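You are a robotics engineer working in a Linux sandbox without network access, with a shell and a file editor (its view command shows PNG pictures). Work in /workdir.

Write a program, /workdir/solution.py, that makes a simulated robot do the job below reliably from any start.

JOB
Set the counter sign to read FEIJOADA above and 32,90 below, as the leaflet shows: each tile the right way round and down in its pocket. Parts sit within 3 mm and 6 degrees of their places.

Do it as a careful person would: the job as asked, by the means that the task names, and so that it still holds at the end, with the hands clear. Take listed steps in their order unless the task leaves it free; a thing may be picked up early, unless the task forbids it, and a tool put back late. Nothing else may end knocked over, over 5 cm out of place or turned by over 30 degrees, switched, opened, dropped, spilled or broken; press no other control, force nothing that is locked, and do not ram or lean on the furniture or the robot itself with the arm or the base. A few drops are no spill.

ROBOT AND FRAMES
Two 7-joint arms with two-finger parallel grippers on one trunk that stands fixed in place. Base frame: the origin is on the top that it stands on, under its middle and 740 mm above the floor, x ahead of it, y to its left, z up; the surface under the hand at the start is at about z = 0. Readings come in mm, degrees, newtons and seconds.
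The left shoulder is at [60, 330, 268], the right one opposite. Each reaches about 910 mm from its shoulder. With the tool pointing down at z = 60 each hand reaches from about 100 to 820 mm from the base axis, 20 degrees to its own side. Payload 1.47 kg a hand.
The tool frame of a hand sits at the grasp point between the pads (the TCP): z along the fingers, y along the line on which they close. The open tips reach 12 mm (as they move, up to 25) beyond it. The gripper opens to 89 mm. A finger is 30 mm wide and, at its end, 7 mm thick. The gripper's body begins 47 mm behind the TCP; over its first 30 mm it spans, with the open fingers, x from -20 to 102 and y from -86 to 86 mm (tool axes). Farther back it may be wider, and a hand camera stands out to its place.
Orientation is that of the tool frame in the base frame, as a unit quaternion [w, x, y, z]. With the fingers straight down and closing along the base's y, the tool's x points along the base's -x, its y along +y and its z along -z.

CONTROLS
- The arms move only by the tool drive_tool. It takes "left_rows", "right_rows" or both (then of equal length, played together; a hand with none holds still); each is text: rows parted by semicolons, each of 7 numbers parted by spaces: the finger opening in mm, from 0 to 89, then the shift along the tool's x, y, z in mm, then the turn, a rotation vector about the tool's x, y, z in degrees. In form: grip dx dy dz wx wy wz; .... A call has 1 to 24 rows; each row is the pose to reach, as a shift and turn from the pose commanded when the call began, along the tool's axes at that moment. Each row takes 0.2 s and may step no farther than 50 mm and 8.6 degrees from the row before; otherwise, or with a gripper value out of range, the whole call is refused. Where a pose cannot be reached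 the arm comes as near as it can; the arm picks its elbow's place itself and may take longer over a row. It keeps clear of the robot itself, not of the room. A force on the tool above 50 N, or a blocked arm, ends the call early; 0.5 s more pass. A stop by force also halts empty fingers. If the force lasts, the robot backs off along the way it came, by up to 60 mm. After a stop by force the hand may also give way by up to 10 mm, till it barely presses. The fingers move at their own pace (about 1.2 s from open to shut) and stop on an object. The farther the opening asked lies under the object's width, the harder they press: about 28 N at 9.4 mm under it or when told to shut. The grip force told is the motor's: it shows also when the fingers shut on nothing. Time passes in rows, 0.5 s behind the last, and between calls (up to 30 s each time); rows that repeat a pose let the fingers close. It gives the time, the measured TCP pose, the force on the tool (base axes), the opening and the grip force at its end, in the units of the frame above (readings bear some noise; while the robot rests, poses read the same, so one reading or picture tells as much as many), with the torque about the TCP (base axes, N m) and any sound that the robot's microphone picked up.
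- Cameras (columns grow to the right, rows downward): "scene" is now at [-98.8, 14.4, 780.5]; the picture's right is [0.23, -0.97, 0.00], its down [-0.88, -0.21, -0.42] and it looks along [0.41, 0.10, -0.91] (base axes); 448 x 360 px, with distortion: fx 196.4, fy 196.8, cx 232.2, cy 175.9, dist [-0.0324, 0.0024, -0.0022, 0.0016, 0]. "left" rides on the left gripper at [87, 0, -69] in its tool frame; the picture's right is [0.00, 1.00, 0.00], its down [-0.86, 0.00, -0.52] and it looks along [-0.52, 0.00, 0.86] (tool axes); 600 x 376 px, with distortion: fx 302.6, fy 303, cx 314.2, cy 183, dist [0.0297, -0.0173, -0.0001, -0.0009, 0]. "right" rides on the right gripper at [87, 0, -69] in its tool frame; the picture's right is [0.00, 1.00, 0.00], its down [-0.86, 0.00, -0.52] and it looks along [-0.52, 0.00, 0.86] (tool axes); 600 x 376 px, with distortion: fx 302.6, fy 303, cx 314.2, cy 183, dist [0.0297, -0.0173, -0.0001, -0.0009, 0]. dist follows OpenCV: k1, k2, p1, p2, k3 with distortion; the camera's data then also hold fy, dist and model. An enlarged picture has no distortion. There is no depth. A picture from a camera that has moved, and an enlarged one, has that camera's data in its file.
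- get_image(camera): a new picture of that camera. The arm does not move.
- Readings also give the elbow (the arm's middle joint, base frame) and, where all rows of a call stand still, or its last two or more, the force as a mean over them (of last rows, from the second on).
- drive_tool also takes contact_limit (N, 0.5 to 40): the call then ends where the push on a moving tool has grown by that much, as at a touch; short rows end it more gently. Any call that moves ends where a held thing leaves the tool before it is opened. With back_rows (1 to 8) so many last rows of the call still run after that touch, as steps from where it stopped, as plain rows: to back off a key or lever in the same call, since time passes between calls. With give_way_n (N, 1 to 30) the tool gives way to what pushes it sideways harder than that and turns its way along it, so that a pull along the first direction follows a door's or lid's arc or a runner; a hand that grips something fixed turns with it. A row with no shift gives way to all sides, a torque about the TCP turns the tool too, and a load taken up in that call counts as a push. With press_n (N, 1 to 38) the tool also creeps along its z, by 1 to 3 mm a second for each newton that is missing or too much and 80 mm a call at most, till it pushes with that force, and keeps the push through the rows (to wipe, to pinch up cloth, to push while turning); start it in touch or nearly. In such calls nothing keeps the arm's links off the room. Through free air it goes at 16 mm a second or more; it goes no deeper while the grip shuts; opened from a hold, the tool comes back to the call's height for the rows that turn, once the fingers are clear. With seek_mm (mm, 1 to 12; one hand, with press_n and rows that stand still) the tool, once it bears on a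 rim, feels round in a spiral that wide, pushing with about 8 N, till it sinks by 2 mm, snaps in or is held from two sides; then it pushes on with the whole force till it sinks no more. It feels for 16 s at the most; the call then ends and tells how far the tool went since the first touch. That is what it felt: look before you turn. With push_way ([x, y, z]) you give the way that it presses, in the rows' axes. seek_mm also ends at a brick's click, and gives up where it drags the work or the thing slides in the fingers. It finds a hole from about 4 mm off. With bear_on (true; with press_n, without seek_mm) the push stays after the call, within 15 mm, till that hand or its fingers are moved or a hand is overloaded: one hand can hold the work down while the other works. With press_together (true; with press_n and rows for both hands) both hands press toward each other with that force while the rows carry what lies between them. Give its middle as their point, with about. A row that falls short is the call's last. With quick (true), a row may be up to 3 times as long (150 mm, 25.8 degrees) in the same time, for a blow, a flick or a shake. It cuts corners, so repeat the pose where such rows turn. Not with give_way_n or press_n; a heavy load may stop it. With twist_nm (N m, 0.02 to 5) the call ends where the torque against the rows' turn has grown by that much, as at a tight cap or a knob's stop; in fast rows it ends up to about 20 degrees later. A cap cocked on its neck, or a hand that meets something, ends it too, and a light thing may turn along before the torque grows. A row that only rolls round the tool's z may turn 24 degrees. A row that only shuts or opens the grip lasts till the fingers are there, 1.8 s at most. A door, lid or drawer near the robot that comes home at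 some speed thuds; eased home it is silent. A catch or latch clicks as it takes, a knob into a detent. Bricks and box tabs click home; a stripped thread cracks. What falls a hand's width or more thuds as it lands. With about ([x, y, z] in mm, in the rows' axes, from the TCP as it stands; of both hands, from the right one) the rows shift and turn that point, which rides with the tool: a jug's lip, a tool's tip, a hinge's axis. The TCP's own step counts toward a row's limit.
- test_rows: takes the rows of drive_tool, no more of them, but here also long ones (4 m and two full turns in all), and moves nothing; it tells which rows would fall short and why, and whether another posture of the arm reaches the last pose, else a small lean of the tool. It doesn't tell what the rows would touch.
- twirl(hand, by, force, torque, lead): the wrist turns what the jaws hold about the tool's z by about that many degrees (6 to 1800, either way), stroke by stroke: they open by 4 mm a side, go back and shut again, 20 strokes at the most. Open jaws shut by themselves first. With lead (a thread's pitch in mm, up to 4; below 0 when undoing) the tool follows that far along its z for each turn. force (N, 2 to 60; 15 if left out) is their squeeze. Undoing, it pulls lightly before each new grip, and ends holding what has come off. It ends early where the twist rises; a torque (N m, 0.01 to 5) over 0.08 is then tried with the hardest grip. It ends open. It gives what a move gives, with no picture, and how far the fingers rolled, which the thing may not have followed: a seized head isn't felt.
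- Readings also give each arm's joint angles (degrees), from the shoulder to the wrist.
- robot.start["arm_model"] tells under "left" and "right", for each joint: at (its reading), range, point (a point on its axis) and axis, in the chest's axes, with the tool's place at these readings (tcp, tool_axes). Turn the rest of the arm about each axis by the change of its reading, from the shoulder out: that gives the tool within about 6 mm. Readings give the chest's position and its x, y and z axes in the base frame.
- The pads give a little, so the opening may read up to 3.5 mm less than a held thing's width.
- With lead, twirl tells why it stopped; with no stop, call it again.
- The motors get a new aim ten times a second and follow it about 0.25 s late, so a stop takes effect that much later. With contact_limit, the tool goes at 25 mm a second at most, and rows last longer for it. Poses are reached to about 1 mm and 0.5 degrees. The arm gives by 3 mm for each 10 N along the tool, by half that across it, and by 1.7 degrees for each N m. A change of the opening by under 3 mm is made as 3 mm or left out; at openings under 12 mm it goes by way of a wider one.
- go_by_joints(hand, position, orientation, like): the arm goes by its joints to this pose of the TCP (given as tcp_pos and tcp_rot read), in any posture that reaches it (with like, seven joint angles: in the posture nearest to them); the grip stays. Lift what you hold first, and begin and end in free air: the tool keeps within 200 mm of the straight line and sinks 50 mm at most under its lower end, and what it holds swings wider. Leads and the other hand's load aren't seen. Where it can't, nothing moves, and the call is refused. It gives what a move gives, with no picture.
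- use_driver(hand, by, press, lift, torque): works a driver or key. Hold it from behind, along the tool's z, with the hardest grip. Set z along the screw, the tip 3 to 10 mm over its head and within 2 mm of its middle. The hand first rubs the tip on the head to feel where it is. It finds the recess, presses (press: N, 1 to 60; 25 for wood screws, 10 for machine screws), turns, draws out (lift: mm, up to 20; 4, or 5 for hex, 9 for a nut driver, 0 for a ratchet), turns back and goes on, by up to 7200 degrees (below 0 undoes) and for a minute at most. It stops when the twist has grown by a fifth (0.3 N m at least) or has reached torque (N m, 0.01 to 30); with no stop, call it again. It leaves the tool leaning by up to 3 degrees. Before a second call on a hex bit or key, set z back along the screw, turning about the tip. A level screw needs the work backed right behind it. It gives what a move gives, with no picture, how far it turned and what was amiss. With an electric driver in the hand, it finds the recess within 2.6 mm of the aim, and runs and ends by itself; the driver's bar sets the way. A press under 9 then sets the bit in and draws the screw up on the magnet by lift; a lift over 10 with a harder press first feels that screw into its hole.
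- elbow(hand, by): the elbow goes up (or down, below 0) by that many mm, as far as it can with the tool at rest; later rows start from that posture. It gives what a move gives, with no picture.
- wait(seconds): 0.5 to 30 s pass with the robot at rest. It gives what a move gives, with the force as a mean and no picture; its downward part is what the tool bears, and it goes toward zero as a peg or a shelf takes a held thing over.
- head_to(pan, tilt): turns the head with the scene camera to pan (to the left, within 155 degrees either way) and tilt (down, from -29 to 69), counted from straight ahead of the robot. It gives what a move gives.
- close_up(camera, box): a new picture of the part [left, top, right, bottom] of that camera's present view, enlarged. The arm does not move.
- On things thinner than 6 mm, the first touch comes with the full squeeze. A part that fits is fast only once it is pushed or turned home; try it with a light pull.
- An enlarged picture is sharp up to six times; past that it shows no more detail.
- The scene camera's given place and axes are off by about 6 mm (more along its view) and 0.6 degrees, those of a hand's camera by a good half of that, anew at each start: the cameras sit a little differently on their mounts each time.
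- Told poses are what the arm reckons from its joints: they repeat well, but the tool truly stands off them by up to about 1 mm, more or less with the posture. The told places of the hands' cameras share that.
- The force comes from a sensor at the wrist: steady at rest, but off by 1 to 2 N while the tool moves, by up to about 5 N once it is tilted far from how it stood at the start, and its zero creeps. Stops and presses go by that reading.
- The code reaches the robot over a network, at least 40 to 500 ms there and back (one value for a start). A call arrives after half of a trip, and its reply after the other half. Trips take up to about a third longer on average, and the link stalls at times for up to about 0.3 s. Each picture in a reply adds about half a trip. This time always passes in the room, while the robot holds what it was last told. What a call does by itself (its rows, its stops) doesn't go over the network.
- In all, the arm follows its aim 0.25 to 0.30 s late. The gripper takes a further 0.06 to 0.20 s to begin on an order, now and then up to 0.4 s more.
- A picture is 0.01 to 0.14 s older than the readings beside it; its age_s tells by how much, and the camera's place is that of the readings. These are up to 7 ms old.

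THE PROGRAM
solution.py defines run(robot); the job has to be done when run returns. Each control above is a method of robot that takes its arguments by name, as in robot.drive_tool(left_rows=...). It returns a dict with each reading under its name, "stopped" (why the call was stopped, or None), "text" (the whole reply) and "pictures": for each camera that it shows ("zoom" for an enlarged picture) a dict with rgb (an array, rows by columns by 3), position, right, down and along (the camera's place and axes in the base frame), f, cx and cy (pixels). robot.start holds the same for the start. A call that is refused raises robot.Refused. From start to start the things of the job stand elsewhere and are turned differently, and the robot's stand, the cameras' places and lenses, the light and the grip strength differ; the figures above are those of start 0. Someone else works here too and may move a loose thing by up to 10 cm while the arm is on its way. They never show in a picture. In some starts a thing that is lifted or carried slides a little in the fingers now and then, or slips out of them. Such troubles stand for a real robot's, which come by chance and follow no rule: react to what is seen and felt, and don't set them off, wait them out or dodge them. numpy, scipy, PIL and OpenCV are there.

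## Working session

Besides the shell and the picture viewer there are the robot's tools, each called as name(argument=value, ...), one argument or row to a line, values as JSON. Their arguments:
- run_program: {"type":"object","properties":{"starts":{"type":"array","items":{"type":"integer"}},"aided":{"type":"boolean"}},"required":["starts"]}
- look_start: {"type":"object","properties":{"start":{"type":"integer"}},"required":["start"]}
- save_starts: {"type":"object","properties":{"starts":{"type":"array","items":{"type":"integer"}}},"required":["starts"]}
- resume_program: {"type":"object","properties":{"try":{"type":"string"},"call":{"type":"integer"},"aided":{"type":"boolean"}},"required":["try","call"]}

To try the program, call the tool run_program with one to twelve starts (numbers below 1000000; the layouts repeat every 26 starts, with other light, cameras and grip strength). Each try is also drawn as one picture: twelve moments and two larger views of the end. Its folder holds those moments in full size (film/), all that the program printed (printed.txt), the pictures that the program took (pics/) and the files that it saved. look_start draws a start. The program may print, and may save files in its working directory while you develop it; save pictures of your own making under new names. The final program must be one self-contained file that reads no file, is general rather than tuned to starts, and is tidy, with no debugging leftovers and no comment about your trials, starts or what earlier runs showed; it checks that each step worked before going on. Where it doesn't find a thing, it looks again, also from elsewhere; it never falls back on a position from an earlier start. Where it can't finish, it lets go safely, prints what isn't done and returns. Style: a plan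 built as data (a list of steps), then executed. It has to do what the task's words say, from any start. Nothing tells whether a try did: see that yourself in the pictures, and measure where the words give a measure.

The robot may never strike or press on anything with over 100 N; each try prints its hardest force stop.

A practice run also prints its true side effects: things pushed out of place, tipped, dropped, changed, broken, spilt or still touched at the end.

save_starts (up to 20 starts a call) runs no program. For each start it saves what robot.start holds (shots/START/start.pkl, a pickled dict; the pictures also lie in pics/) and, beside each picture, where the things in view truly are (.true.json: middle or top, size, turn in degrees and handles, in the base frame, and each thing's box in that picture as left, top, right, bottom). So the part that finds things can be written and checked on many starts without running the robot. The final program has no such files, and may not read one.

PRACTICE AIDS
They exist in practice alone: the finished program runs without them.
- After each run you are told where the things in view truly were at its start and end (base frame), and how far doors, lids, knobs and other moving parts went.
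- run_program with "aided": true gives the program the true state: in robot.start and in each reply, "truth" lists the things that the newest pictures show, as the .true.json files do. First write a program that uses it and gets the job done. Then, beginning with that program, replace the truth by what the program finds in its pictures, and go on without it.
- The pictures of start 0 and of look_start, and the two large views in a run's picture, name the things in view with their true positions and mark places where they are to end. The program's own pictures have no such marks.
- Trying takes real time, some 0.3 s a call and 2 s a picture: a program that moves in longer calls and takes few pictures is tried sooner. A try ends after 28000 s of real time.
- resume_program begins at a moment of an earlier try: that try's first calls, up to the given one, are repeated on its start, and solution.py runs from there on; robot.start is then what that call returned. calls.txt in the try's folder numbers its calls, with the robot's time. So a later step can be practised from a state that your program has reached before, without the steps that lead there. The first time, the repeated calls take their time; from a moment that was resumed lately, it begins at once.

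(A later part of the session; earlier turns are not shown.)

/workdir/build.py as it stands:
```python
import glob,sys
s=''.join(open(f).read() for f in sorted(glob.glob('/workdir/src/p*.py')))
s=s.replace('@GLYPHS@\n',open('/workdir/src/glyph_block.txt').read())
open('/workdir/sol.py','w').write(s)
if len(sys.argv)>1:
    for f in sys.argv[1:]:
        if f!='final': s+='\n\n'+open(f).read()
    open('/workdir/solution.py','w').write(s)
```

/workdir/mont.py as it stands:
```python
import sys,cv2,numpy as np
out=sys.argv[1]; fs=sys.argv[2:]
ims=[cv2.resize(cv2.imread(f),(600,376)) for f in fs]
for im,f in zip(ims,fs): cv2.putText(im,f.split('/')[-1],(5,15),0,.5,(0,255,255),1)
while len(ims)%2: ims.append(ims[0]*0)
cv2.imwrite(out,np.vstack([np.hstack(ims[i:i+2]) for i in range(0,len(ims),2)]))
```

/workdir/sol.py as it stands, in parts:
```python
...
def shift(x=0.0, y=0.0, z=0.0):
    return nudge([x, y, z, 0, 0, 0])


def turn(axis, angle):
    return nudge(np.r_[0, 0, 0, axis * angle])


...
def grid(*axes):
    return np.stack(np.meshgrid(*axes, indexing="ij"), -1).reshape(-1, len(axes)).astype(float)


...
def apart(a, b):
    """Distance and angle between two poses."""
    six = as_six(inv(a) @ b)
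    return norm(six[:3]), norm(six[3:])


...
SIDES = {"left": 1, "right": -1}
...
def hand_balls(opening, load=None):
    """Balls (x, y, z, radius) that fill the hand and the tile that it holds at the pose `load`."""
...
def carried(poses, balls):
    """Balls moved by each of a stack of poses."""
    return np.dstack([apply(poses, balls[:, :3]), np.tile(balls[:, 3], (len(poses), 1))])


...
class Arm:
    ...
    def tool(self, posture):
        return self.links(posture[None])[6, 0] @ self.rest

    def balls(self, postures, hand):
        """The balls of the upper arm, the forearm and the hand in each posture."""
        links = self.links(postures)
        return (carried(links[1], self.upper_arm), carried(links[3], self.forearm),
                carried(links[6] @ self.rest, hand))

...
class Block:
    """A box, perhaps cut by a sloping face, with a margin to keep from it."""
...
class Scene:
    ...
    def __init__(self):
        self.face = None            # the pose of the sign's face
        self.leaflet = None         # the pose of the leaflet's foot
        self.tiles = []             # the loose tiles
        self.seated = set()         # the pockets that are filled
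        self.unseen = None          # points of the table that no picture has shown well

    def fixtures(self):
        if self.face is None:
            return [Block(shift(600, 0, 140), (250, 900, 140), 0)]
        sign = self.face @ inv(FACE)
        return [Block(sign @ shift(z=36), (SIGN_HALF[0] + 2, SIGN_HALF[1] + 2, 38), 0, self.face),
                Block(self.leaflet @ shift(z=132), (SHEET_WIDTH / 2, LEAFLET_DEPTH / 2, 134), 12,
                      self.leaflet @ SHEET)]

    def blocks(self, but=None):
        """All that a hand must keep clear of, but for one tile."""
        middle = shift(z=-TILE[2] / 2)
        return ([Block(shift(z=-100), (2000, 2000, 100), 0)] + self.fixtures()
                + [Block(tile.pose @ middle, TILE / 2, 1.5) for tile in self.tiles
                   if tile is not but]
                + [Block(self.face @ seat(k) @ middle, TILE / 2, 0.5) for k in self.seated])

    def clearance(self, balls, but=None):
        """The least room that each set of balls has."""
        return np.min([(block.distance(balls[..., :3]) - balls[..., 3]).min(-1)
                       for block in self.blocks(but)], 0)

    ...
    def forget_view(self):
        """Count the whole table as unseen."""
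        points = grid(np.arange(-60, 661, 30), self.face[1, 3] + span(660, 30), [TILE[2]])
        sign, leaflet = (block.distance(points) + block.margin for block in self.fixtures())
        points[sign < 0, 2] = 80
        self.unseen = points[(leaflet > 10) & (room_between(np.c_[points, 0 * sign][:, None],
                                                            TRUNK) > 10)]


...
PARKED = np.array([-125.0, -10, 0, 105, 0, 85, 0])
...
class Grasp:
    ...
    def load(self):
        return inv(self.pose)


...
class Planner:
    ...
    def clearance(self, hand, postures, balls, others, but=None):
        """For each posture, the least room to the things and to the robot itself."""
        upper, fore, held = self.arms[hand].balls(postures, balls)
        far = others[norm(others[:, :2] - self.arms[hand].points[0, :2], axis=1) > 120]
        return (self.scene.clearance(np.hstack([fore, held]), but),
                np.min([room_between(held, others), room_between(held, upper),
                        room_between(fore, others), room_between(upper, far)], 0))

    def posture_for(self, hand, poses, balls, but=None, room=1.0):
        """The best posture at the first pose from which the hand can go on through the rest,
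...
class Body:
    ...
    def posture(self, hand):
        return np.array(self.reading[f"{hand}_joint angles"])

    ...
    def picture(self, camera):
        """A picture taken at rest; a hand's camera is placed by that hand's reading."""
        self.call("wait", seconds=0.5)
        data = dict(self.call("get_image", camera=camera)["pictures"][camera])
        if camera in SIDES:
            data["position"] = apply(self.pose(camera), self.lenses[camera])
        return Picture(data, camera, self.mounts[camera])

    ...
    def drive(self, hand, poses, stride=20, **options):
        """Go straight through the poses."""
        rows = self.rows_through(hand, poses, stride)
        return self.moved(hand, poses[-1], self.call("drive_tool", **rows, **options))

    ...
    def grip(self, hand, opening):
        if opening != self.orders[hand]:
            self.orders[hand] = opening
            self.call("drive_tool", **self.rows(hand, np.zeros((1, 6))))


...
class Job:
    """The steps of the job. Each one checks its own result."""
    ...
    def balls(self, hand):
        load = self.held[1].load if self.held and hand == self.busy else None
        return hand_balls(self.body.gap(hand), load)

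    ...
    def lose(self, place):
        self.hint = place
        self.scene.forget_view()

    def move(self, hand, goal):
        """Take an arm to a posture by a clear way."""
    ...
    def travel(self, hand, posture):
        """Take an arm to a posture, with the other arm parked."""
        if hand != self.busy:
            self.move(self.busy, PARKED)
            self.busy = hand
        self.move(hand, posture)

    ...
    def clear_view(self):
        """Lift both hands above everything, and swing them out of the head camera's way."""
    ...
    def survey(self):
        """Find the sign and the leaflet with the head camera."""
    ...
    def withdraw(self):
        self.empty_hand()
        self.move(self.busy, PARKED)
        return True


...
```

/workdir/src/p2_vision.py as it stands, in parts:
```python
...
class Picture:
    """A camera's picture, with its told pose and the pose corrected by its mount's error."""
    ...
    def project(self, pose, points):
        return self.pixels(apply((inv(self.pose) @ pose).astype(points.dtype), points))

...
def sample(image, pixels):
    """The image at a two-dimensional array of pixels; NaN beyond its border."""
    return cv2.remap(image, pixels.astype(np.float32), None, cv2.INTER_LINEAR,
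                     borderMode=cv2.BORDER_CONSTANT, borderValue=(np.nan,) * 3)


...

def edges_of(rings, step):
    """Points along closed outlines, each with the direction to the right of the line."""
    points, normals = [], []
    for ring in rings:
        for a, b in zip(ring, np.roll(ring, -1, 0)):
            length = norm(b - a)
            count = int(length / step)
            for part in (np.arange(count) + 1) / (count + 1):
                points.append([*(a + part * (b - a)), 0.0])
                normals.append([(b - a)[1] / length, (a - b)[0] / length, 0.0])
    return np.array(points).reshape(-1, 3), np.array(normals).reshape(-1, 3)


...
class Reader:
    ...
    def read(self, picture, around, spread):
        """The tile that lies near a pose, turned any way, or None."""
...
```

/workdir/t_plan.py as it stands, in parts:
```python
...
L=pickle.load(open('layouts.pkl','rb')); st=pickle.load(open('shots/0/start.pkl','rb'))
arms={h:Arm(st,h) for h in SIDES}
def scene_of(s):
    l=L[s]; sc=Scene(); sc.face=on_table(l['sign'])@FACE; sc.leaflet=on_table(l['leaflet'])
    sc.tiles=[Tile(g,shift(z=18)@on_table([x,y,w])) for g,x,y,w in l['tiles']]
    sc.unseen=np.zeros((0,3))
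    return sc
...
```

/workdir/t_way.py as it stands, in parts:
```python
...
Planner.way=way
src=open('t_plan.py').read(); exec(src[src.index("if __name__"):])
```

View /workdir/view/m.png

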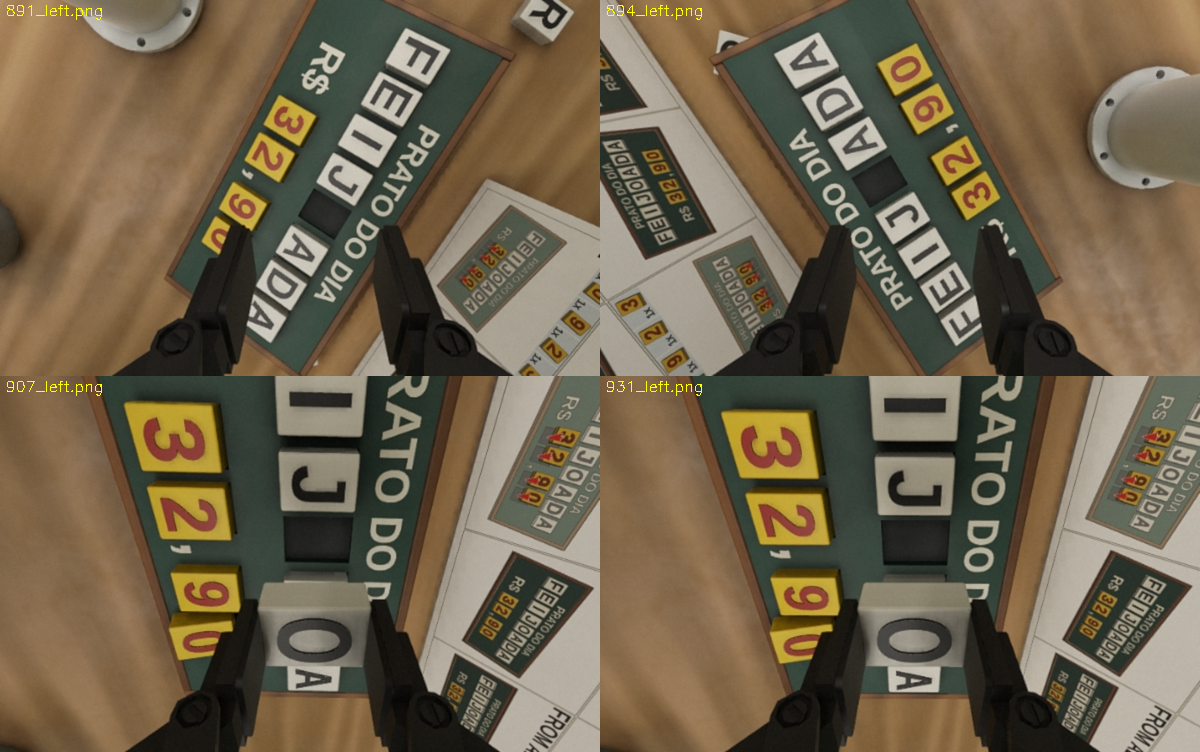

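```bash
cd /workdir; for s in 2 5; do echo == $s; grep -v "saw \[\]" runs/015_start$s/printed.txt | cut -c1-200 | grep -v "^   \(in None\|saw\|above\|down\|sign\|seated\|search\|held.*\[0.[89]\)" | awk '/move: go_by/{n++; if(n>1) next} !/move: go_by/{n=0} {print}' | head -52; done; grep -B2 "not get hold" runs/015_start0/printed.txt | cut -c1-200
```

```text
== 2
calibrated right [306.71  99.88 -89.96] [ 1.54  1.19  3.57  0.11 -0.26 -0.06] [240, 240, 231]
calibrated left [306.61  99.63 -89.85] [-1.57  0.74 -1.6   0.34  0.02  0.02] [238, 240, 237]
  take F right [ 454. -297.   18.] cost 0.0 42.0 [  5.  -3.   0. 142.   0.  41.  37.]
  insert [ 74.  29.  -3.  92. -16.  55. -10.]
  take E left [ 120. -137.   18.] cost 0.0 42.0 [  83.   10.   -0.  126.   -0.   44. -106.]
  insert [ 33. -47.   1. 172. -11.  43. -50.]
  take I left [494. 454.  18.] cost 0.0 42.0 [ -16.    7.   -0.  131.   -0.   43. -155.]
  insert [ 39. -39.   1. 167. -13.  41. -40.]
  take J left [311. 350.  18.] cost 0.0 42.0 [ -5. -34.  -0. 169.  -0.  45. -88.]
  insert [ 44. -31.   2. 162. -15.  39. -33.]
  take O left [ 361. -138.   18.] cost 0.0 42.0 [ 57.  24.  -0. 106.  -0.  50. 141.]
  insert [ 49. -24.   2. 157. -17.  39. -26.]
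  take A left [ 106. -245.   18.] cost 18.75 42.0 [ 91.  19.  -3. 118. -12.  30.  37.]
   move: go_by_joints was refused: it found no way there; nothing moved [ 48.  -24.1   3.1 157.  -16.2  38.4 -27.2] [ 91.  19.  -3. 118. -12.  30.  37.]
A: the left arm found no clear way
  take A left [ 106. -245.   18.] cost 48.75 42.0 [  91.   19.   -3.  118.  -12.   30. -143.]
   move: go_by_joints was refused: it found no way there; nothing moved [  83.1    8.5    5.9  116.2  -11.9   42.7 -143.2] [  91.   19.   -3.  118.  -12.   30. -143.]
A: the left arm found no clear way
  take A left [ 106. -245.   18.] cost 46.75 42.0 [ 91.  18.  -3. 119. -12.  30.  38.]
A: the arm can't go in this way: left hand would fall short: row 1, 2, 3, 4, 5 (row 1: the arm would meet the robot's body; short by 9.0 mm and 0.0 degrees; no clear posture reaches the last pose from
  take A left [ 106. -245.   18.] cost 76.75 42.0 [  91.   18.   -3.  119.  -12.   30. -142.]
A: the arm can't go in this way: left hand would fall short: row 1, 2, 3, 4, 5 (row 1: the arm would meet the robot's body; short by 9.0 mm and 0.0 degrees; no clear posture reaches the last pose from
  take A left [ 106. -245.   18.] cost 73.0 42.0 [ 75.  15.  11. 128. -59.  18.  80.]
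A: the arm can't go in this way: left hand would fall short: row 2, 3, 4, 5 (row 2: the arm would meet the robot's body; short by 7.0 mm and 0.0 degrees; no clear posture reaches the last pose from he
  take A left [ 106. -245.   18.] cost 97.06666666666666 42.0 [  72.   16.   15.  126.  -53.   20. -106.]
A: the arm can't go in this way: left hand would fall short: row 1, 2, 3, 4, 5 (row 1: the arm would meet the robot's body; short by 9.0 mm and 0.0 degrees; no clear posture reaches the last pose from
  take A left [ 106. -245.   18.] cost 125.06666666666666 42.0 [  72.   15.   15.  128.  -54.   20. -106.]
A: the arm can't go in this way: left hand would fall short: row 1, 2, 3, 4, 5 (row 1: the arm would meet the robot's body; short by 6.0 mm and 0.0 degrees; no clear posture reaches the last pose from
  take A right [ 106. -245.   18.] cost 125.06666666666666 42.0 [133. -54. -40. 171. -34.  89.   6.]
A: the arm can't go in this way: right hand would fall short: row 2, 3, 4, 5 (row 2: the arm would meet the robot's body; short by 10.0 mm and 0.0 degrees; no clear posture reaches the last pose from 
  take A left [ 106. -245.   18.] cost 195.0 42.0 [ 74.  15.  13. 127. -58.  19.  78.]
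A: the arm can't go in this way: left hand would fall short: row 1, 2, 3, 4, 5 (row 1: the arm would meet the robot's body; short by 7.0 mm and 0.0 degrees; no clear posture reaches the last pose from
  take A left [ 106. -245.   18.] cost 48.75 32.0 [ 76.  24.   4. 108.  18.  44.  98.]
   move: go_by_joints was refused: it found no way there; nothing moved [ 73.5  15.4  13.3 127.  -58.3  19.   78.4] [ 76.  24.   4. 108.  18.  44.  98.]
A: the left arm found no clear way
  take A left [ 106. -245.   18.] cost 76.75 32.0 [ 75.  24.   4. 109.  18.  44.  97.]
A: the arm can't go in this way: left hand would fall short: row 2, 3, 4, 5 (row 2: the arm would meet the robot's body; short by 8.0 mm and 0.0 degrees; another posture of the arm reaches the last po
  take A left [ 106. -245.   18.] cost 45.0 42.0 [ 77.  16.  10. 127. -59.  18.  80.]
A: the arm can't go in this way: left hand would fall short: row 1, 2, 3, 4, 5 (row 1: the arm would meet the robot's body; short by 7.0 mm and 0.0 degrees; no clear posture reaches the last pose from
not done: set_tile [5]
  take D left [ 257. -284.   18.] cost 0.0 42.0 [  72.   41.   -0.   78.   -0.   61. -153.]
  insert [ 58. -10.   0. 144. -20.  40. -16.]
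  take A left [ 106. -245.   18.] cost 78.75 32.0 [  58.   27.   12.  112.   56.   50. -123.]
A: the arm can't go in this way: left hand would fall short: row 2, 3, 4, 5 (row 2: the arm would meet the robot's body; short by 5.0 mm and 0.0 degrees; no clear posture reaches the last pose from he
  take A left [ 106. -245.   18.] cost 70.75 42.0 [ 92.  18.  -4. 121. -12.  29.  38.]
A: the arm can't go in this way: left hand would fall short: row 3, 4, 5 (row 3: the arm would meet the robot's body; short by 17.0 mm and 0.0 degrees; no clear posture reaches the last pose from here
  take A left [ 106. -245.   18.] cost 100.75 32.0 [ 75.  24.   4. 109.  18.  44.  96.]
  lay [130. -21.  18.] [ 73.   4.   0. 133.   8.  57.  23.]
  take A left [158. 426.  18.] cost 48.75 42.0 [-81. -58.  40. 172.  30.  78. -24.]
  insert [ 56. -12.   1. 151. -10.  20. 154.]
  take 3 left [176. 348.  18.] cost 45.0 32.0 [-37. -35.  40. 165.  14.  75. 156.]
3: the arm can't go in this way: left hand would fall short: row 4, 5 (row 4: the arm would meet the robot's body; short by 16.0 mm and 0.0 degrees; no clear posture reaches the last pose from here; i
== 5
calibrated right [255.42 300.58 -90.14] [-1.74 -2.38  2.2  -0.03  0.29  0.13] [240, 229, 230]
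calibrated left [256.31 300.34 -90.13] [-2.790e+00 -1.160e+00  1.052e+01  1.600e-01 -2.100e-01 -1.000e-02] [234, 240, 234]
  take F left [ 328. -108.   18.] cost 18.75 42.0 [ 63.   8.  -3. 133. -11.  24.  28.]
  insert [ -49.  -47.   -3.  169.   21.   63. -154.]
  take E left [ -3. 106.  18.] cost 0.0 32.0 [ 106.  -40.   -0.  173.   -0.   47. -113.]
E: the left arm found no clear way
  take E left [ -3. 106.  18.] cost 0.0 42.0 [106. -39.  -0. 173.  -0.  47. 157.]
  lay [170.  21.  18.] [ 70. -15.  -0. 156.   0.  39. -65.]
   in stopped in row 2 (left hand): the force on the tool changed by as much as was asked; the commanded pose now lies on the row's line, as far along as the tool got [ 0.2  0.1 -0.6  0.   0.1  0. ]
  take E left [170.  21.  18.] cost 18.75 42.0 [ 79.  -8.   1. 147. -16.  51. 135.]
  insert [ -61.  -59.   15.  173.   36.   73. -158.]
   move: go_by_joints was refused: it found no way there; nothing moved [ 71.8  -8.3   7.6 146.7 -14.4  51.  134.1] [ -61.  -59.   15.  173.   36.   73. -158.]
  take I left [460. 653.  18.] cost 45.0 42.0 [ -54.   32.    3.   95.   24.   73. -137.]
  insert [ -46.  -46.   -5.  170.   28.   73. -155.]
  take J left [156. 547.  18.] cost 45.0 42.0 [-50.  -8.   1. 148. -16.  68. 159.]
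  insert [ 42. -52.   5. 173. -28.  73. 150.]
  take O right [312.  68.  18.] cost 18.75 42.0 [ 55.   1.   2. 143.   6.  21. -14.]
  insert [ 79.  23.  -5. 106. -15.  33.  -6.]
  take A left [ 129. -170.   18.] cost 0.0 32.0 [  82.   16.   -0.  119.    0.   45. -101.]
  lay [170.  21.  18.] [ 70. -15.   0. 156.   0.  40. -20.]
  take A left [137. 637.  18.] cost 18.75 42.0 [-85. -29.   6. 170.  23.  29. -51.]
  insert [ 47. -53.   3. 172. -21.  65. 150.]
  take D right [197. -67.  18.] cost 0.0 42.0 [ 62. -23.   0. 161.   0.  41. 146.]
  insert [ 77.  20.  -2. 106. -18.  51.  -4.]
  take A right [170.  23.  18.] cost 0.0 42.0 [ 73.  -8.   0. 147.  -0.  40.  73.]
  insert [120.  19. -50. 116.   0.  47. 162.]
  take 3 left [104. 426.  18.] cost 78.75 42.0 [-46. -24.  34. 166.  -7.  75. 156.]
3: the arm can't go in this way: left hand would fall short: row 1, 2, 3, 4, 5 (row 1: the arm would meet the robot's body; short by 10.0 mm and 0.0 degrees; no clear posture reaches the last pose fro
  take 3 left [104. 426.  18.] cost 106.75 42.0 [-46. -23.  34. 165.  -7.  75. 157.]
3: the arm can't go in this way: left hand would fall short: row 1, 2, 3, 4, 5 (row 1: the arm would meet the robot's body; short by 8.0 mm and 0.0 degrees; no clear posture reaches the last pose from
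  take 3 left [104. 426.  18.] cost 130.75 42.0 [-46. -21.  34. 164.  -7.  75. 157.]
3: the arm can't go in this way: left hand would fall short: row 2, 3, 4, 5 (row 2: the arm would meet the robot's body; short by 7.0 mm and 0.0 degrees; no clear posture reaches the last pose from he
  take 3 left [104. 426.  18.] cost 97.06666666666666 32.0 [-74. -35.  -0. 169.   3.  74.   5.]
  lay [130. 621.  18.] [-80.   6.  -0. 132.   5.  71.   7.]
  take 3 left [130. 621.  18.] cost 78.75 42.0 [-108.   -7.   -3.  154.   47.   62. -146.]
  insert [ -27.  -44.  -49.  170.    2.   77. -154.]
3: the arm can't go in this way: left hand would fall short: row 5 (row 5: the arm would meet the robot's body; short by 13.0 mm and 0.0 degrees; no clear posture reaches the last pose from here; it d
  lay [130. 621.  18.] [-108.   -7.   -3.  154.   47.   62. -146.]
  take 3 left [130. 621.  18.] cost 78.75 42.0 [-48.   6.   1. 138. -33.  73. 153.]
  insert [ 110.  -48.  -45.  170.  -42.  103. -162.]
   move: go_by_joints was refused: it found no way there; nothing moved [-45.5   6.5  -1.8 137.8 -32.9  72.9 153.1] [ 117.  -46.  -37.  157.  -31.  112. -162.]
3: the arm can't go in this way: left hand would fall short: row 2, 3, 4, 5 (row 2: the arm would meet the robot's body; short by 16.0 mm and 0.0 degrees; no clear posture reaches the last pose from h
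  lay [210.  21.  18.] [  41.   17.    0.  122.   28.   79. -154.]
  take 3 left [210.  21.  18.] cost 106.75 42.0 [  40.   18.    0.  121.   28.   79. -154.]
  insert [ 112.  -47.  -46.  169.  -42.  102. -161.]
3: the arm can't go in this way: left hand would fall short: row 3, 4, 5 (row 3: the arm would meet the robot's body; short by 18.0 mm and 0.0 degrees; no clear posture reaches the last pose from here
  lay [210.  21.  18.] [  40.   18.    0.  121.   28.   79. -154.]
  take 3 left [210.  21.  18.] cost 130.75 42.0 [  40.   19.    0.  120.   28.   80. -154.]
  insert [ 29. -46.  48. 172.  -1.  78. 152.]
   move: go_by_joints was refused: it found no way there; nothing moved [  35.6   19.1    5.   119.9   26.3   79.3 -153.2] [ 29. -46.  48. 172.  -1.  78. 152.]
3: the left arm found no clear way
  lay [410. -19.  18.] [  42.   57.  -22.   58.   36.  110. -159.]
   saw []
   in None [ 18.8  -0.3 -25.3   0.1  -0.2  -0.1]
A: the fingers did not get hold of the A
--
   saw []
   in None [ 18.8  -0.2 -24.5  -0.   -0.    0.1]
A: the fingers did not get hold of the A
```

```bash
cd /workdir; cat > t_w.py <<'EOF'
from t_plan import *
import re
np.set_printoptions(precision=1,suppress=True,linewidth=160)
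txt=open('runs/015_start0/printed.txt').read()
for m in re.finditer(r'move: stopped \((\w+) hand\): ([^;]*);[^\[]*\[([^\]]*)\]',txt):
    q=np.array(m.group(3).split(),float); u,f,h=arms[m.group(1)].balls(q[None],hand_balls(60))
    b=np.vstack([f[0],h[0]]); k=(b[:,0]+b[:,3]).argmax(); print(m.group(2)[:40],arms[m.group(1)].tool(q)[:3,3],b[k],(b[k,0]+b[k,3]).round())
print([(s,l['sign'][:2],l['leaflet'][:2]) for s,l in L.items()])
t=np.array([(x-l['sign'][0],y-l['sign'][1],x,y) for l in L.values() for g,x,y,w in l['tiles']]); print(t.min(0),t.max(0))
EOF
python3 t_w.py; python3 mont.py view/m.png runs/015_start0/pics/011_scene.png runs/015_start1/pics/011_scene.png runs/015_start2/pics/011_scene.png runs/015_start5/pics/011_scene.png; cat shots/0/pics/000_scene.true.json | head -c 1500
```

```text
the arm was blocked (hand on something o [459.5 476.1 366.7] [495.8 500.7 471.8  24. ] 520.0
the arm was blocked (hand on something o [506.8 377.6 202.5] [669.2 390.2 398.7  44. ] 713.0
the arm was blocked (hand on something o [515.4 375.  197.1] [681.9 390.5 389.6  44. ] 726.0
the arm was blocked (hand on something o [514.7 374.5 198. ] [681.9 389.7 390.   44. ] 726.0
the arm was blocked (hand on something o [508.2 375.7 207.5] [681.8 390.1 393.8  44. ] 726.0
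the arm was blocked (hand on something o [509.  375.6 205.9] [681.9 389.6 392.9  44. ] 726.0
the force on the tool passed its limit a [ 205.8 -729.5  366.8] [ 267.3 -707.9  425.6   16. ] 283.0
the force on the tool passed its limit a [ 641.9 -303.9  210.3] [ 712.8 -335.7  251.    16. ] 729.0
the force on the tool passed its limit a [ 643.  -296.3  265.6] [ 714.1 -326.3  307.3   16. ] 730.0
the force on the tool passed its limit a [ 644.  -294.   261.9] [ 713.3 -323.8  306.6   16. ] 729.0
the force on the tool passed its limit a [ 645.6 -290.3  312.4] [ 714.9 -319.   357.9   16. ] 731.0
the force on the tool passed its limit a [ 648.1 -285.6  356.4] [ 714.3 -314.3  406.3   16. ] 730.0
the arm was blocked (hand on something o [ 459.4 -475.1  365.6] [ 507.5 -431.5  424.6   16. ] 524.0
the arm was blocked (hand on something o [ 613.9 -319.2  255.8] [ 670.3 -465.3  457.    44. ] 714.0
the arm was blocked (hand on something o [ 622.9 -308.4  247.7] [ 682.1 -462.8  441.9   44. ] 726.0
the arm was blocked (hand on something o [ 622.6 -308.9  248.7] [ 681.9 -463.8  442.4   44. ] 726.0
the arm was blocked (hand on something o [ 618.9 -309.   250.6] [ 680.8 -464.4  443.1   44. ] 725.0
the arm was blocked (hand on something o [ 619.5 -307.3  250.6] [ 681.9 -463.9  441.8   44. ] 726.0
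the force on the tool passed its limit a [207.2 729.7 366.7] [268.6 708.1 425.5  16. ] 285.0
the force on the tool passed its limit a [648.1 409.6 303.6] [710.3 459.2 340.6  16. ] 726.0
the force on the tool passed its limit a [650.4 406.9 300. ] [711.9 455.2 339.7  16. ] 728.0
the force on the tool passed its limit a [651.9 405.3 299.3] [713.2 451.6 341.8  16. ] 729.0
the force on the tool passed its limit a [653.7 406.8 358.9] [714.4 451.8 403.4  16. ] 730.0
the force on the tool passed its limit a [656.4 402.2 355.3] [716.1 445.8 402.5  16. ] 732.0
[(0, (256.0, 100.0), (516.0, 33.0)), (1, (306.0, 250.0), (566.0, 132.0)), (2, (306.0, 100.0), (590.0, 26.0)), (3, (306.0, 150.0), (606.0, 132.0)), (4, (306.0, 50.0), (575.0, -18.0)), (5, (256.0, 300.0), (562.0, 264.0)), (6, (256.0, 0.0), (560.0, -18.0)), (7, (306.0, 250.0), (556.0, 246.0)), (8, (306.0, 0.0), (580.0, 32.0)), (9, (256.0, -100.0), (538.0, -193.0)), (10, (306.0, 150.0), (597.0, 165.0)), (11, (306.0, 150.0), (607.0, 130.0)), (12, (306.0, 50.0), (607.0, 143.0)), (13, (306.0, 50.0), (569.0, -2.0)), (14, (306.0, 250.0), (571.0, 157.0)), (15, (306.0, 50.0), (577.0, 166.0)), (16, (306.0, 50.0), (597.0, 38.0)), (17, (306.0, 150.0), (590.0, 187.0)), (18, (256.0, 150.0), (551.0, 87.0)), (19, (306.0, 150.0), (585.0, 202.0)), (20, (256.0, 300.0), (526.0, 281.0)), (21, (306.0, 250.0), (580.0, 355.0)), (22, (306.0, 250.0), (576.0, 237.0)), (23, (306.0, 100.0), (580.0, 152.0)), (24, (306.0, 100.0), (586.0, 70.0)), (25, (256.0, 200.0), (565.0, 308.0))]
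[-258. -530.   -2. -571.] [306. 533. 612. 783.]
{"time_s": 0.0, "things": [{"name": "letter f tile", "centre": [427.0, -250.0, 9.0], "size": [32.0, 42.0, 18.0], "yaw": 137.0, "tilt": 0, "foot_top_z": [0.0, 18.0], "box": [310, 152, 321, 164]}, {"name": "letter e tile", "centre": [144.0, -142.0, 9.0], "size": [32.0, 42.0, 18.0], "yaw": 133.0, "tilt": 0, "foot_top_z": [0.0, 18.0], "box": [278, 205, 291, 218]}, {"name": "letter i tile", "centre": [406.0, 511.0, 9.0], "size": [32.0, 42.0, 18.0], "yaw": -89.0, "tilt": 0, "foot_top_z": [0.0, 18.0], "box": [153, 125, 163, 135]}, {"name": "letter j tile", "centre": [268.0, 357.0, 9.0], "size": [32.0, 42.0, 18.0], "yaw": -74.0, "tilt": 0, "foot_top_z": [0.0, 18.0], "box": [174, 156, 183, 166]}, {"name": "letter o tile", "centre": [204.0, -203.0, 9.0], "size": [32.0, 42.0, 18.0], "yaw": -5.0, "tilt": 0, "foot_top_z": [0.0, 18.0], "box": [295, 196, 307, 206]}, {"name": "letter d tile", "centre": [384.0, -382.0, 9.0], "size": [32.0, 42.0, 18.0], "yaw": -142.0, "tilt": 0, "foot_top_z": [0.0, 18.0], "box": [338, 167, 351, 178]}, {"name": "letter a tile", "centre": [168.0, -317.0, 9.0], "size": [32.0, 42.0, 18.0], "yaw": -77.0, "tilt": 0, "foot_top_z": [0.0, 18.0], "box": [323, 210, 334, 222]}, {"name": "figure three tile", "centre": [189.0, 331.0, 9.0], "size": [32.0, 42.0, 18.0], "yaw": 149.0, "tilt": 0, "foot_top_z": [0.0, 18.0], "box": [171, 171, 184, 183]}, {"name": "figure two tile", "centre": [316.0, -125.0, 9.0], "size": [32.0, 42.0, 18.0], "yaw": -145.0, "tilt": 0, "foot_top_z": [ WARN:0@0.008] global loadsave.cpp:275 findDecoder imread_('runs/015_start0/pics/011_scene.png'): can't open/read file: check file path/integrity
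Traceback (most recent call last):
  File "/workdir/mont.py", line 3, in <module>
    ims=[cv2.resize(cv2.imread(f),(600,376)) for f in fs]
         ~~~~~~~~~~^^^^^^^^^^^^^^^^^^^^^^^^^
cv2.error: OpenCV(4.12.0) /io/opencv/modules/imgproc/src/resize.cpp:4208: error: (-215:Assertion failed) !ssize.empty() in function 'resize'
```

View /workdir/view/m.png

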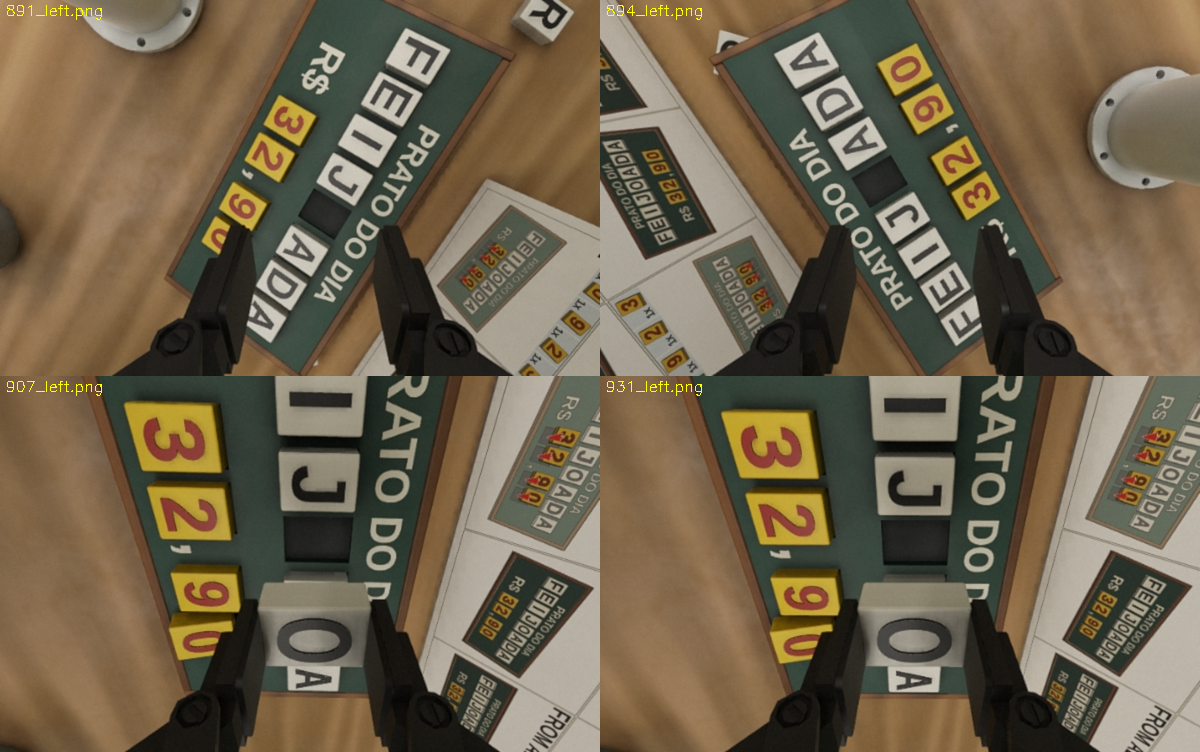

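```bash
cd /workdir; python3 - <<'EOF'
def sub(path, old, new):
    s=open(path).read(); assert s.count(old)==1,(path,old,s.count(old)); open(path,'w').write(s.replace(old,new))
sub('src/p2_vision.py','''def edges_of(rings, step):''','''def find_wall(picture, leaflet_place):
    """How far ahead the wooden top ends, to both sides of the leaflet."""
    xs, ys = leaflet_place[0] + np.arange(0, 400, 4.0), np.arange(280, 420, 10.0)
    points = grid(xs, leaflet_place[1] + np.r_[-ys, ys], [0]).reshape(len(xs), -1, 3)
    red, green, _ = np.nan_to_num(sample(picture.rgb, picture.project(np.eye(4), points))).T
    wood = (red > 1.05 * green).mean(0)
    return xs[np.argmax(np.cumsum(wood - wood[:20].mean() / 2))]


def edges_of(rings, step):''')
sub('src/p3_body.py','''        self.tiles = []             # the loose tiles''','''        self.wall = None            # how far ahead the wall begins
        self.tiles = []             # the loose tiles''')
sub('src/p3_body.py','''        return ([Block(shift(z=-100), (2000, 2000, 100), 0)] + self.fixtures()
''','''        return ([Block(shift(z=-100), (2000, 2000, 100), 0),
                 Block(shift(self.wall + 100), (100, 2000, 2000), 15)] + self.fixtures()
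''')
sub('src/p3_body.py','self.wall = None            #','self.wall = 850.0           #')
sub('src/p3_body.py','np.arange(-60, 661, 30)','np.arange(-60, self.wall - 20, 30)')
sub('src/p6_job.py','''                self.scene.forget_view()
                return True
''','''                self.scene.wall = find_wall(picture, leaflet)
                self.scene.forget_view()
                return True
''')
sub('t_plan.py',"sc.unseen=np.zeros((0,3))","sc.unseen=np.zeros((0,3)); sc.wall=l['sign'][0]+460")
EOF
python3 build.py; cat > t_w.py <<'EOF'
from sol import *
import pickle
L=pickle.load(open('layouts.pkl','rb')); out=[]
for s,l in L.items():
    S=pickle.load(open(l['dir']+'/shots.pkl','rb'))
    sc=[Picture(p,p['cam'],np.zeros(6)) for p in S if p['tag']=='scene'][0]
    out.append(round(find_wall(sc,np.array(l['leaflet']))-l['sign'][0]))
print(out)
EOF
python3 t_w.py
cat > dev2.py <<'EOF'
def run(robot):
    import pickle
    job=Job(robot); job.clear_view(); job.survey()
    body,P=job.body,job.planner
    rng=np.random.default_rng(int(robot.start["left_tcp_pos"][0]*10)); data=[]
    globals()['SELF_ROOM']=30
    P.scene.tiles=[]
    for hand in SIDES:
        arm=job.arms[hand]; side=SIDES[hand]; n=0
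        while n<75:
            kind=['own','own','own','other','other','post'][n%6]
            c={'own':(60,330*side),'other':(60,-330*side),'post':(0,0)}[kind]
            b=np.radians(rng.uniform(-150,150) if kind=='own' else side*rng.uniform(0,130) if kind=='other' else rng.uniform(-100,100))
            out=np.array([np.cos(b),np.sin(b),0]); lean=rng.choice([0,0,15,-15,30,-28,45,60])
            R=turn(Z,rng.uniform(0,360))@turn(X,180)@turn(Y,lean); z=rng.uniform(62,110)
            gap=rng.choice([46.,56.]); balls=hand_balls(gap)
            pose=lambda r: shift(c[0]+r*out[0],c[1]+r*out[1],z)@R
            found=None
            for r in range(90,300,10):
                found=P.posture_for(hand,[pose(r)],balls,room=12)
                if found: break
            if not found or r==290: continue
            if job.scene.clearance(carried(np.array([pose(r-25),pose(r-50)]),balls)).min()<12: continue
            found2=P.posture_for(hand,[pose(r+25),pose(r)],balls,room=12)
            if not found2: continue
            n+=1
            try:
                job.travel(hand,found2[0]); body.grip(hand,gap)
            except Setback as why:
                data.append(dict(hand=hand,kind=kind,q=found2[0],gap=gap,text='NOWAY',other=PARKED)); continue
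            other=body.posture('left' if hand=='right' else 'right')
            data.append(dict(hand=hand,kind=kind,q=body.posture(hand),gap=gap,text='OK',other=other))
            body.drive(hand,[pose(r-45)],stride=10,contact_limit=6)
            data.append(dict(hand=hand,kind=kind,q=body.posture(hand),gap=gap,text=body.reading['text'],other=other,miss=apart(pose(r-45),body.pose(hand)),tcp=body.pose(hand)))
            body.drive(hand,[pose(r+25)],stride=20)
    job.withdraw()
    pickle.dump(data,open('data.pkl','wb'))
    print(len(data)); print(data[1]['text'])
EOF
python3 build.py dev2.py
```

```text
[448, 444, 468, 444, 465, 466, 452, 450, 450, 442, 467, 457, 469, 451, 453, 471, 459, 456, 447, 459, 454, 462, 466, 462, 488, 481]
```

```bash
cd /workdir; sed -i 's/(100, 2000, 2000), 15)/(100, 2000, 2000), 35)/' src/p3_body.py; python3 build.py dev2.py
```

```text
(no output)
```

run_program(
  starts=[16],
)

```text
start 16: the program ran to its end; ended at 1378 s after 671 calls; force stops 0; side effects: none; picture: runs/016_start16/film.png
truly, at the start (base frame, mm): letter f tile middle [408.0, -266.0, 9.0], turned -8.0 degrees; letter e tile middle [295.0, -188.0, 9.0], turned 58.0 degrees; letter i tile middle [418.0, 368.0, 9.0], turned 106.0 degrees; letter j tile middle [321.0, 309.0, 9.0], turned 97.0 degrees; letter o tile middle [441.0, -99.0, 9.0], turned -34.0 degrees; letter a tile middle [261.0, 352.0, 9.0], turned -180.0 degrees; letter d tile middle [458.0, -333.0, 9.0], turned -115.0 degrees; letter a tile middle [279.0, -425.0, 9.0], turned 137.0 degrees; figure three tile middle [157.0, 223.0, 9.0], turned 118.0 degrees; figure two tile middle [257.0, -314.0, 9.0], turned 79.0 degrees; figure nine tile middle [163.0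, -224.0, 9.0], turned -106.0 degrees; figure zero tile middle [391.0, 500.0, 9.0], turned -92.0 degrees; sign leaflet middle [597.0, 38.0, 133.0], turned -95.0 degrees; counter sign middle [306.0, 50.0, 36.0], turned -90.0 degrees; letter r tile middle [420.0, 300.0, 9.0], turned -93.0 degrees
truly, at the end (base frame, mm): letter f tile middle [408.0, -266.0, 9.0], turned -8.0 degrees; letter e tile middle [295.0, -188.0, 9.0], turned 58.0 degrees; letter i tile middle [418.0, 368.0, 9.0], turned 106.0 degrees; letter j tile middle [321.0, 309.0, 9.0], turned 97.0 degrees; letter o tile middle [441.0, -99.0, 9.0], turned -34.0 degrees; letter a tile middle [261.0, 352.0, 9.0], turned -180.0 degrees; letter d tile middle [458.0, -333.0, 9.0], turned -115.0 degrees; letter a tile middle [279.0, -425.0, 9.0], turned 137.0 degrees; figure three tile middle [157.0, 223.0, 9.0], turned 118.0 degrees; figure two tile middle [257.0, -314.0, 9.0], turned 79.0 degrees; figure nine tile middle [163.0, -224.0, 9.0], turned -106.0 degrees; figure zero tile middle [391.0, 500.0, 9.0], turned -92.0 degrees
6. 174.  43.  58. -57.]
   move: go_by_joints was refused: it found no way there; nothing moved [ 92.5 -63.9  32.5 164.4  29.7  77.1 -54.6] [ 94. -54.  46. 174.  43.  58. -57.]
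   move: go_by_joints was refused: it found no way there; nothing moved [ 89.6 -64.5  28.4 156.9  25.5  85.1 -55.4] [ 94. -54.  46. 174.  43.  58. -57.]
   move: go_by_joints was refused: it found no way there; nothing moved [ 87.8 -62.3  24.1 146.9  21.3  92.9 -55.1] [ 94. -54.  46. 174.  43.  58. -57.]
   move: go_by_joints was refused: it found no way there; nothing moved [ 85.7 -61.5  23.9 142.9  21.   95.9 -55.9] [ 94. -54.  46. 174.  43.  58. -57.]
   move: go_by_joints was refused: it found no way there; nothing moved [ -8.7 -62.   31.1 158.   27.5  81.3 101.4] [ -5. -46.  49. 174.  45.  50. 100.]
   move: go_by_joints was refused: it found no way there; nothing moved [ -6.9 -60.2  36.  164.9  32.3  72.9 101.1] [ -5. -46.  49. 174.  45.  50. 100.]
   move: go_by_joints was refused: it found no way there; nothing moved [ -5.9 -57.2  39.8 168.5  35.9  66.5 100.9] [ -5. -46.  49. 174.  45.  50. 100.]
   move: go_by_joints was refused: it found no way there; nothing moved [ -5.5 -45.5  53.9 155.1  40.4  62.8 115.6] [ -5. -46.  49. 174.  45.  50. 100.]
   move: go_by_joints was refused: it found no way there; nothing moved [ -4.8 -49.6  46.1 148.8  34.8  73.9 116.8] [ -5. -46.  49. 174.  45.  50. 100.]
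   move: go_by_joints was refused: it found no way there; nothing moved [ -5.3 -50.6  40.3 140.8  30.2  83.1 117.7] [ -5. -46.  49. 174.  45.  50. 100.]
278
clock: 26.7
left_tcp_pos: [158.4, 261.7, 64.5]
left_tcp_rot: [0.176, -0.668, 0.703, 0.166]
left_wrist_force: [0.1, -0.2, 0.1]
left_ft_torque: [0.02, 0.0, 0.01]
left_finger_gap: 46.4
left_gripper_force: 0.2
left_joint angles: [59.2, -38.0, 2.2, 178.7, -14.7, 64.2, -22.9]
left_elbow: [-12.9, 448.9, 531.0]
left hand out of reach, approached as far as the arm can: row 3 (row 3: the arm would meet the robot's body; short by 5.0 mm and 0.0 degrees)
right_tcp_pos: [-182.8, -678.8, 366.5]
right_tcp_rot: [-0.001, -0.462, 0.887, 0.0]
right_wrist_force: [0.5, -0.1, 0.0]
right_ft_torque: [0.01, 0.07, 0.0]
right_finger_gap: 88.9
right_gripper_force: 0.0
right_joint angles: [-119.9, -10.1, -4.4, 105.1, -0.8, 84.9, 0.8]
right_elbow: [56.0, -327.8, 566.0]
left joints allow a turn about the tool's z of: [10.0, -120.0]
chest position: [-0.0, -0.0, 268.0]
chest axes: [[1.0, 0.0, 0.0], [0.0, 1.0, 0.0], [0.0, 0.0, 1.0]]
head pan, tilt: [-0.1, 64.9]
```

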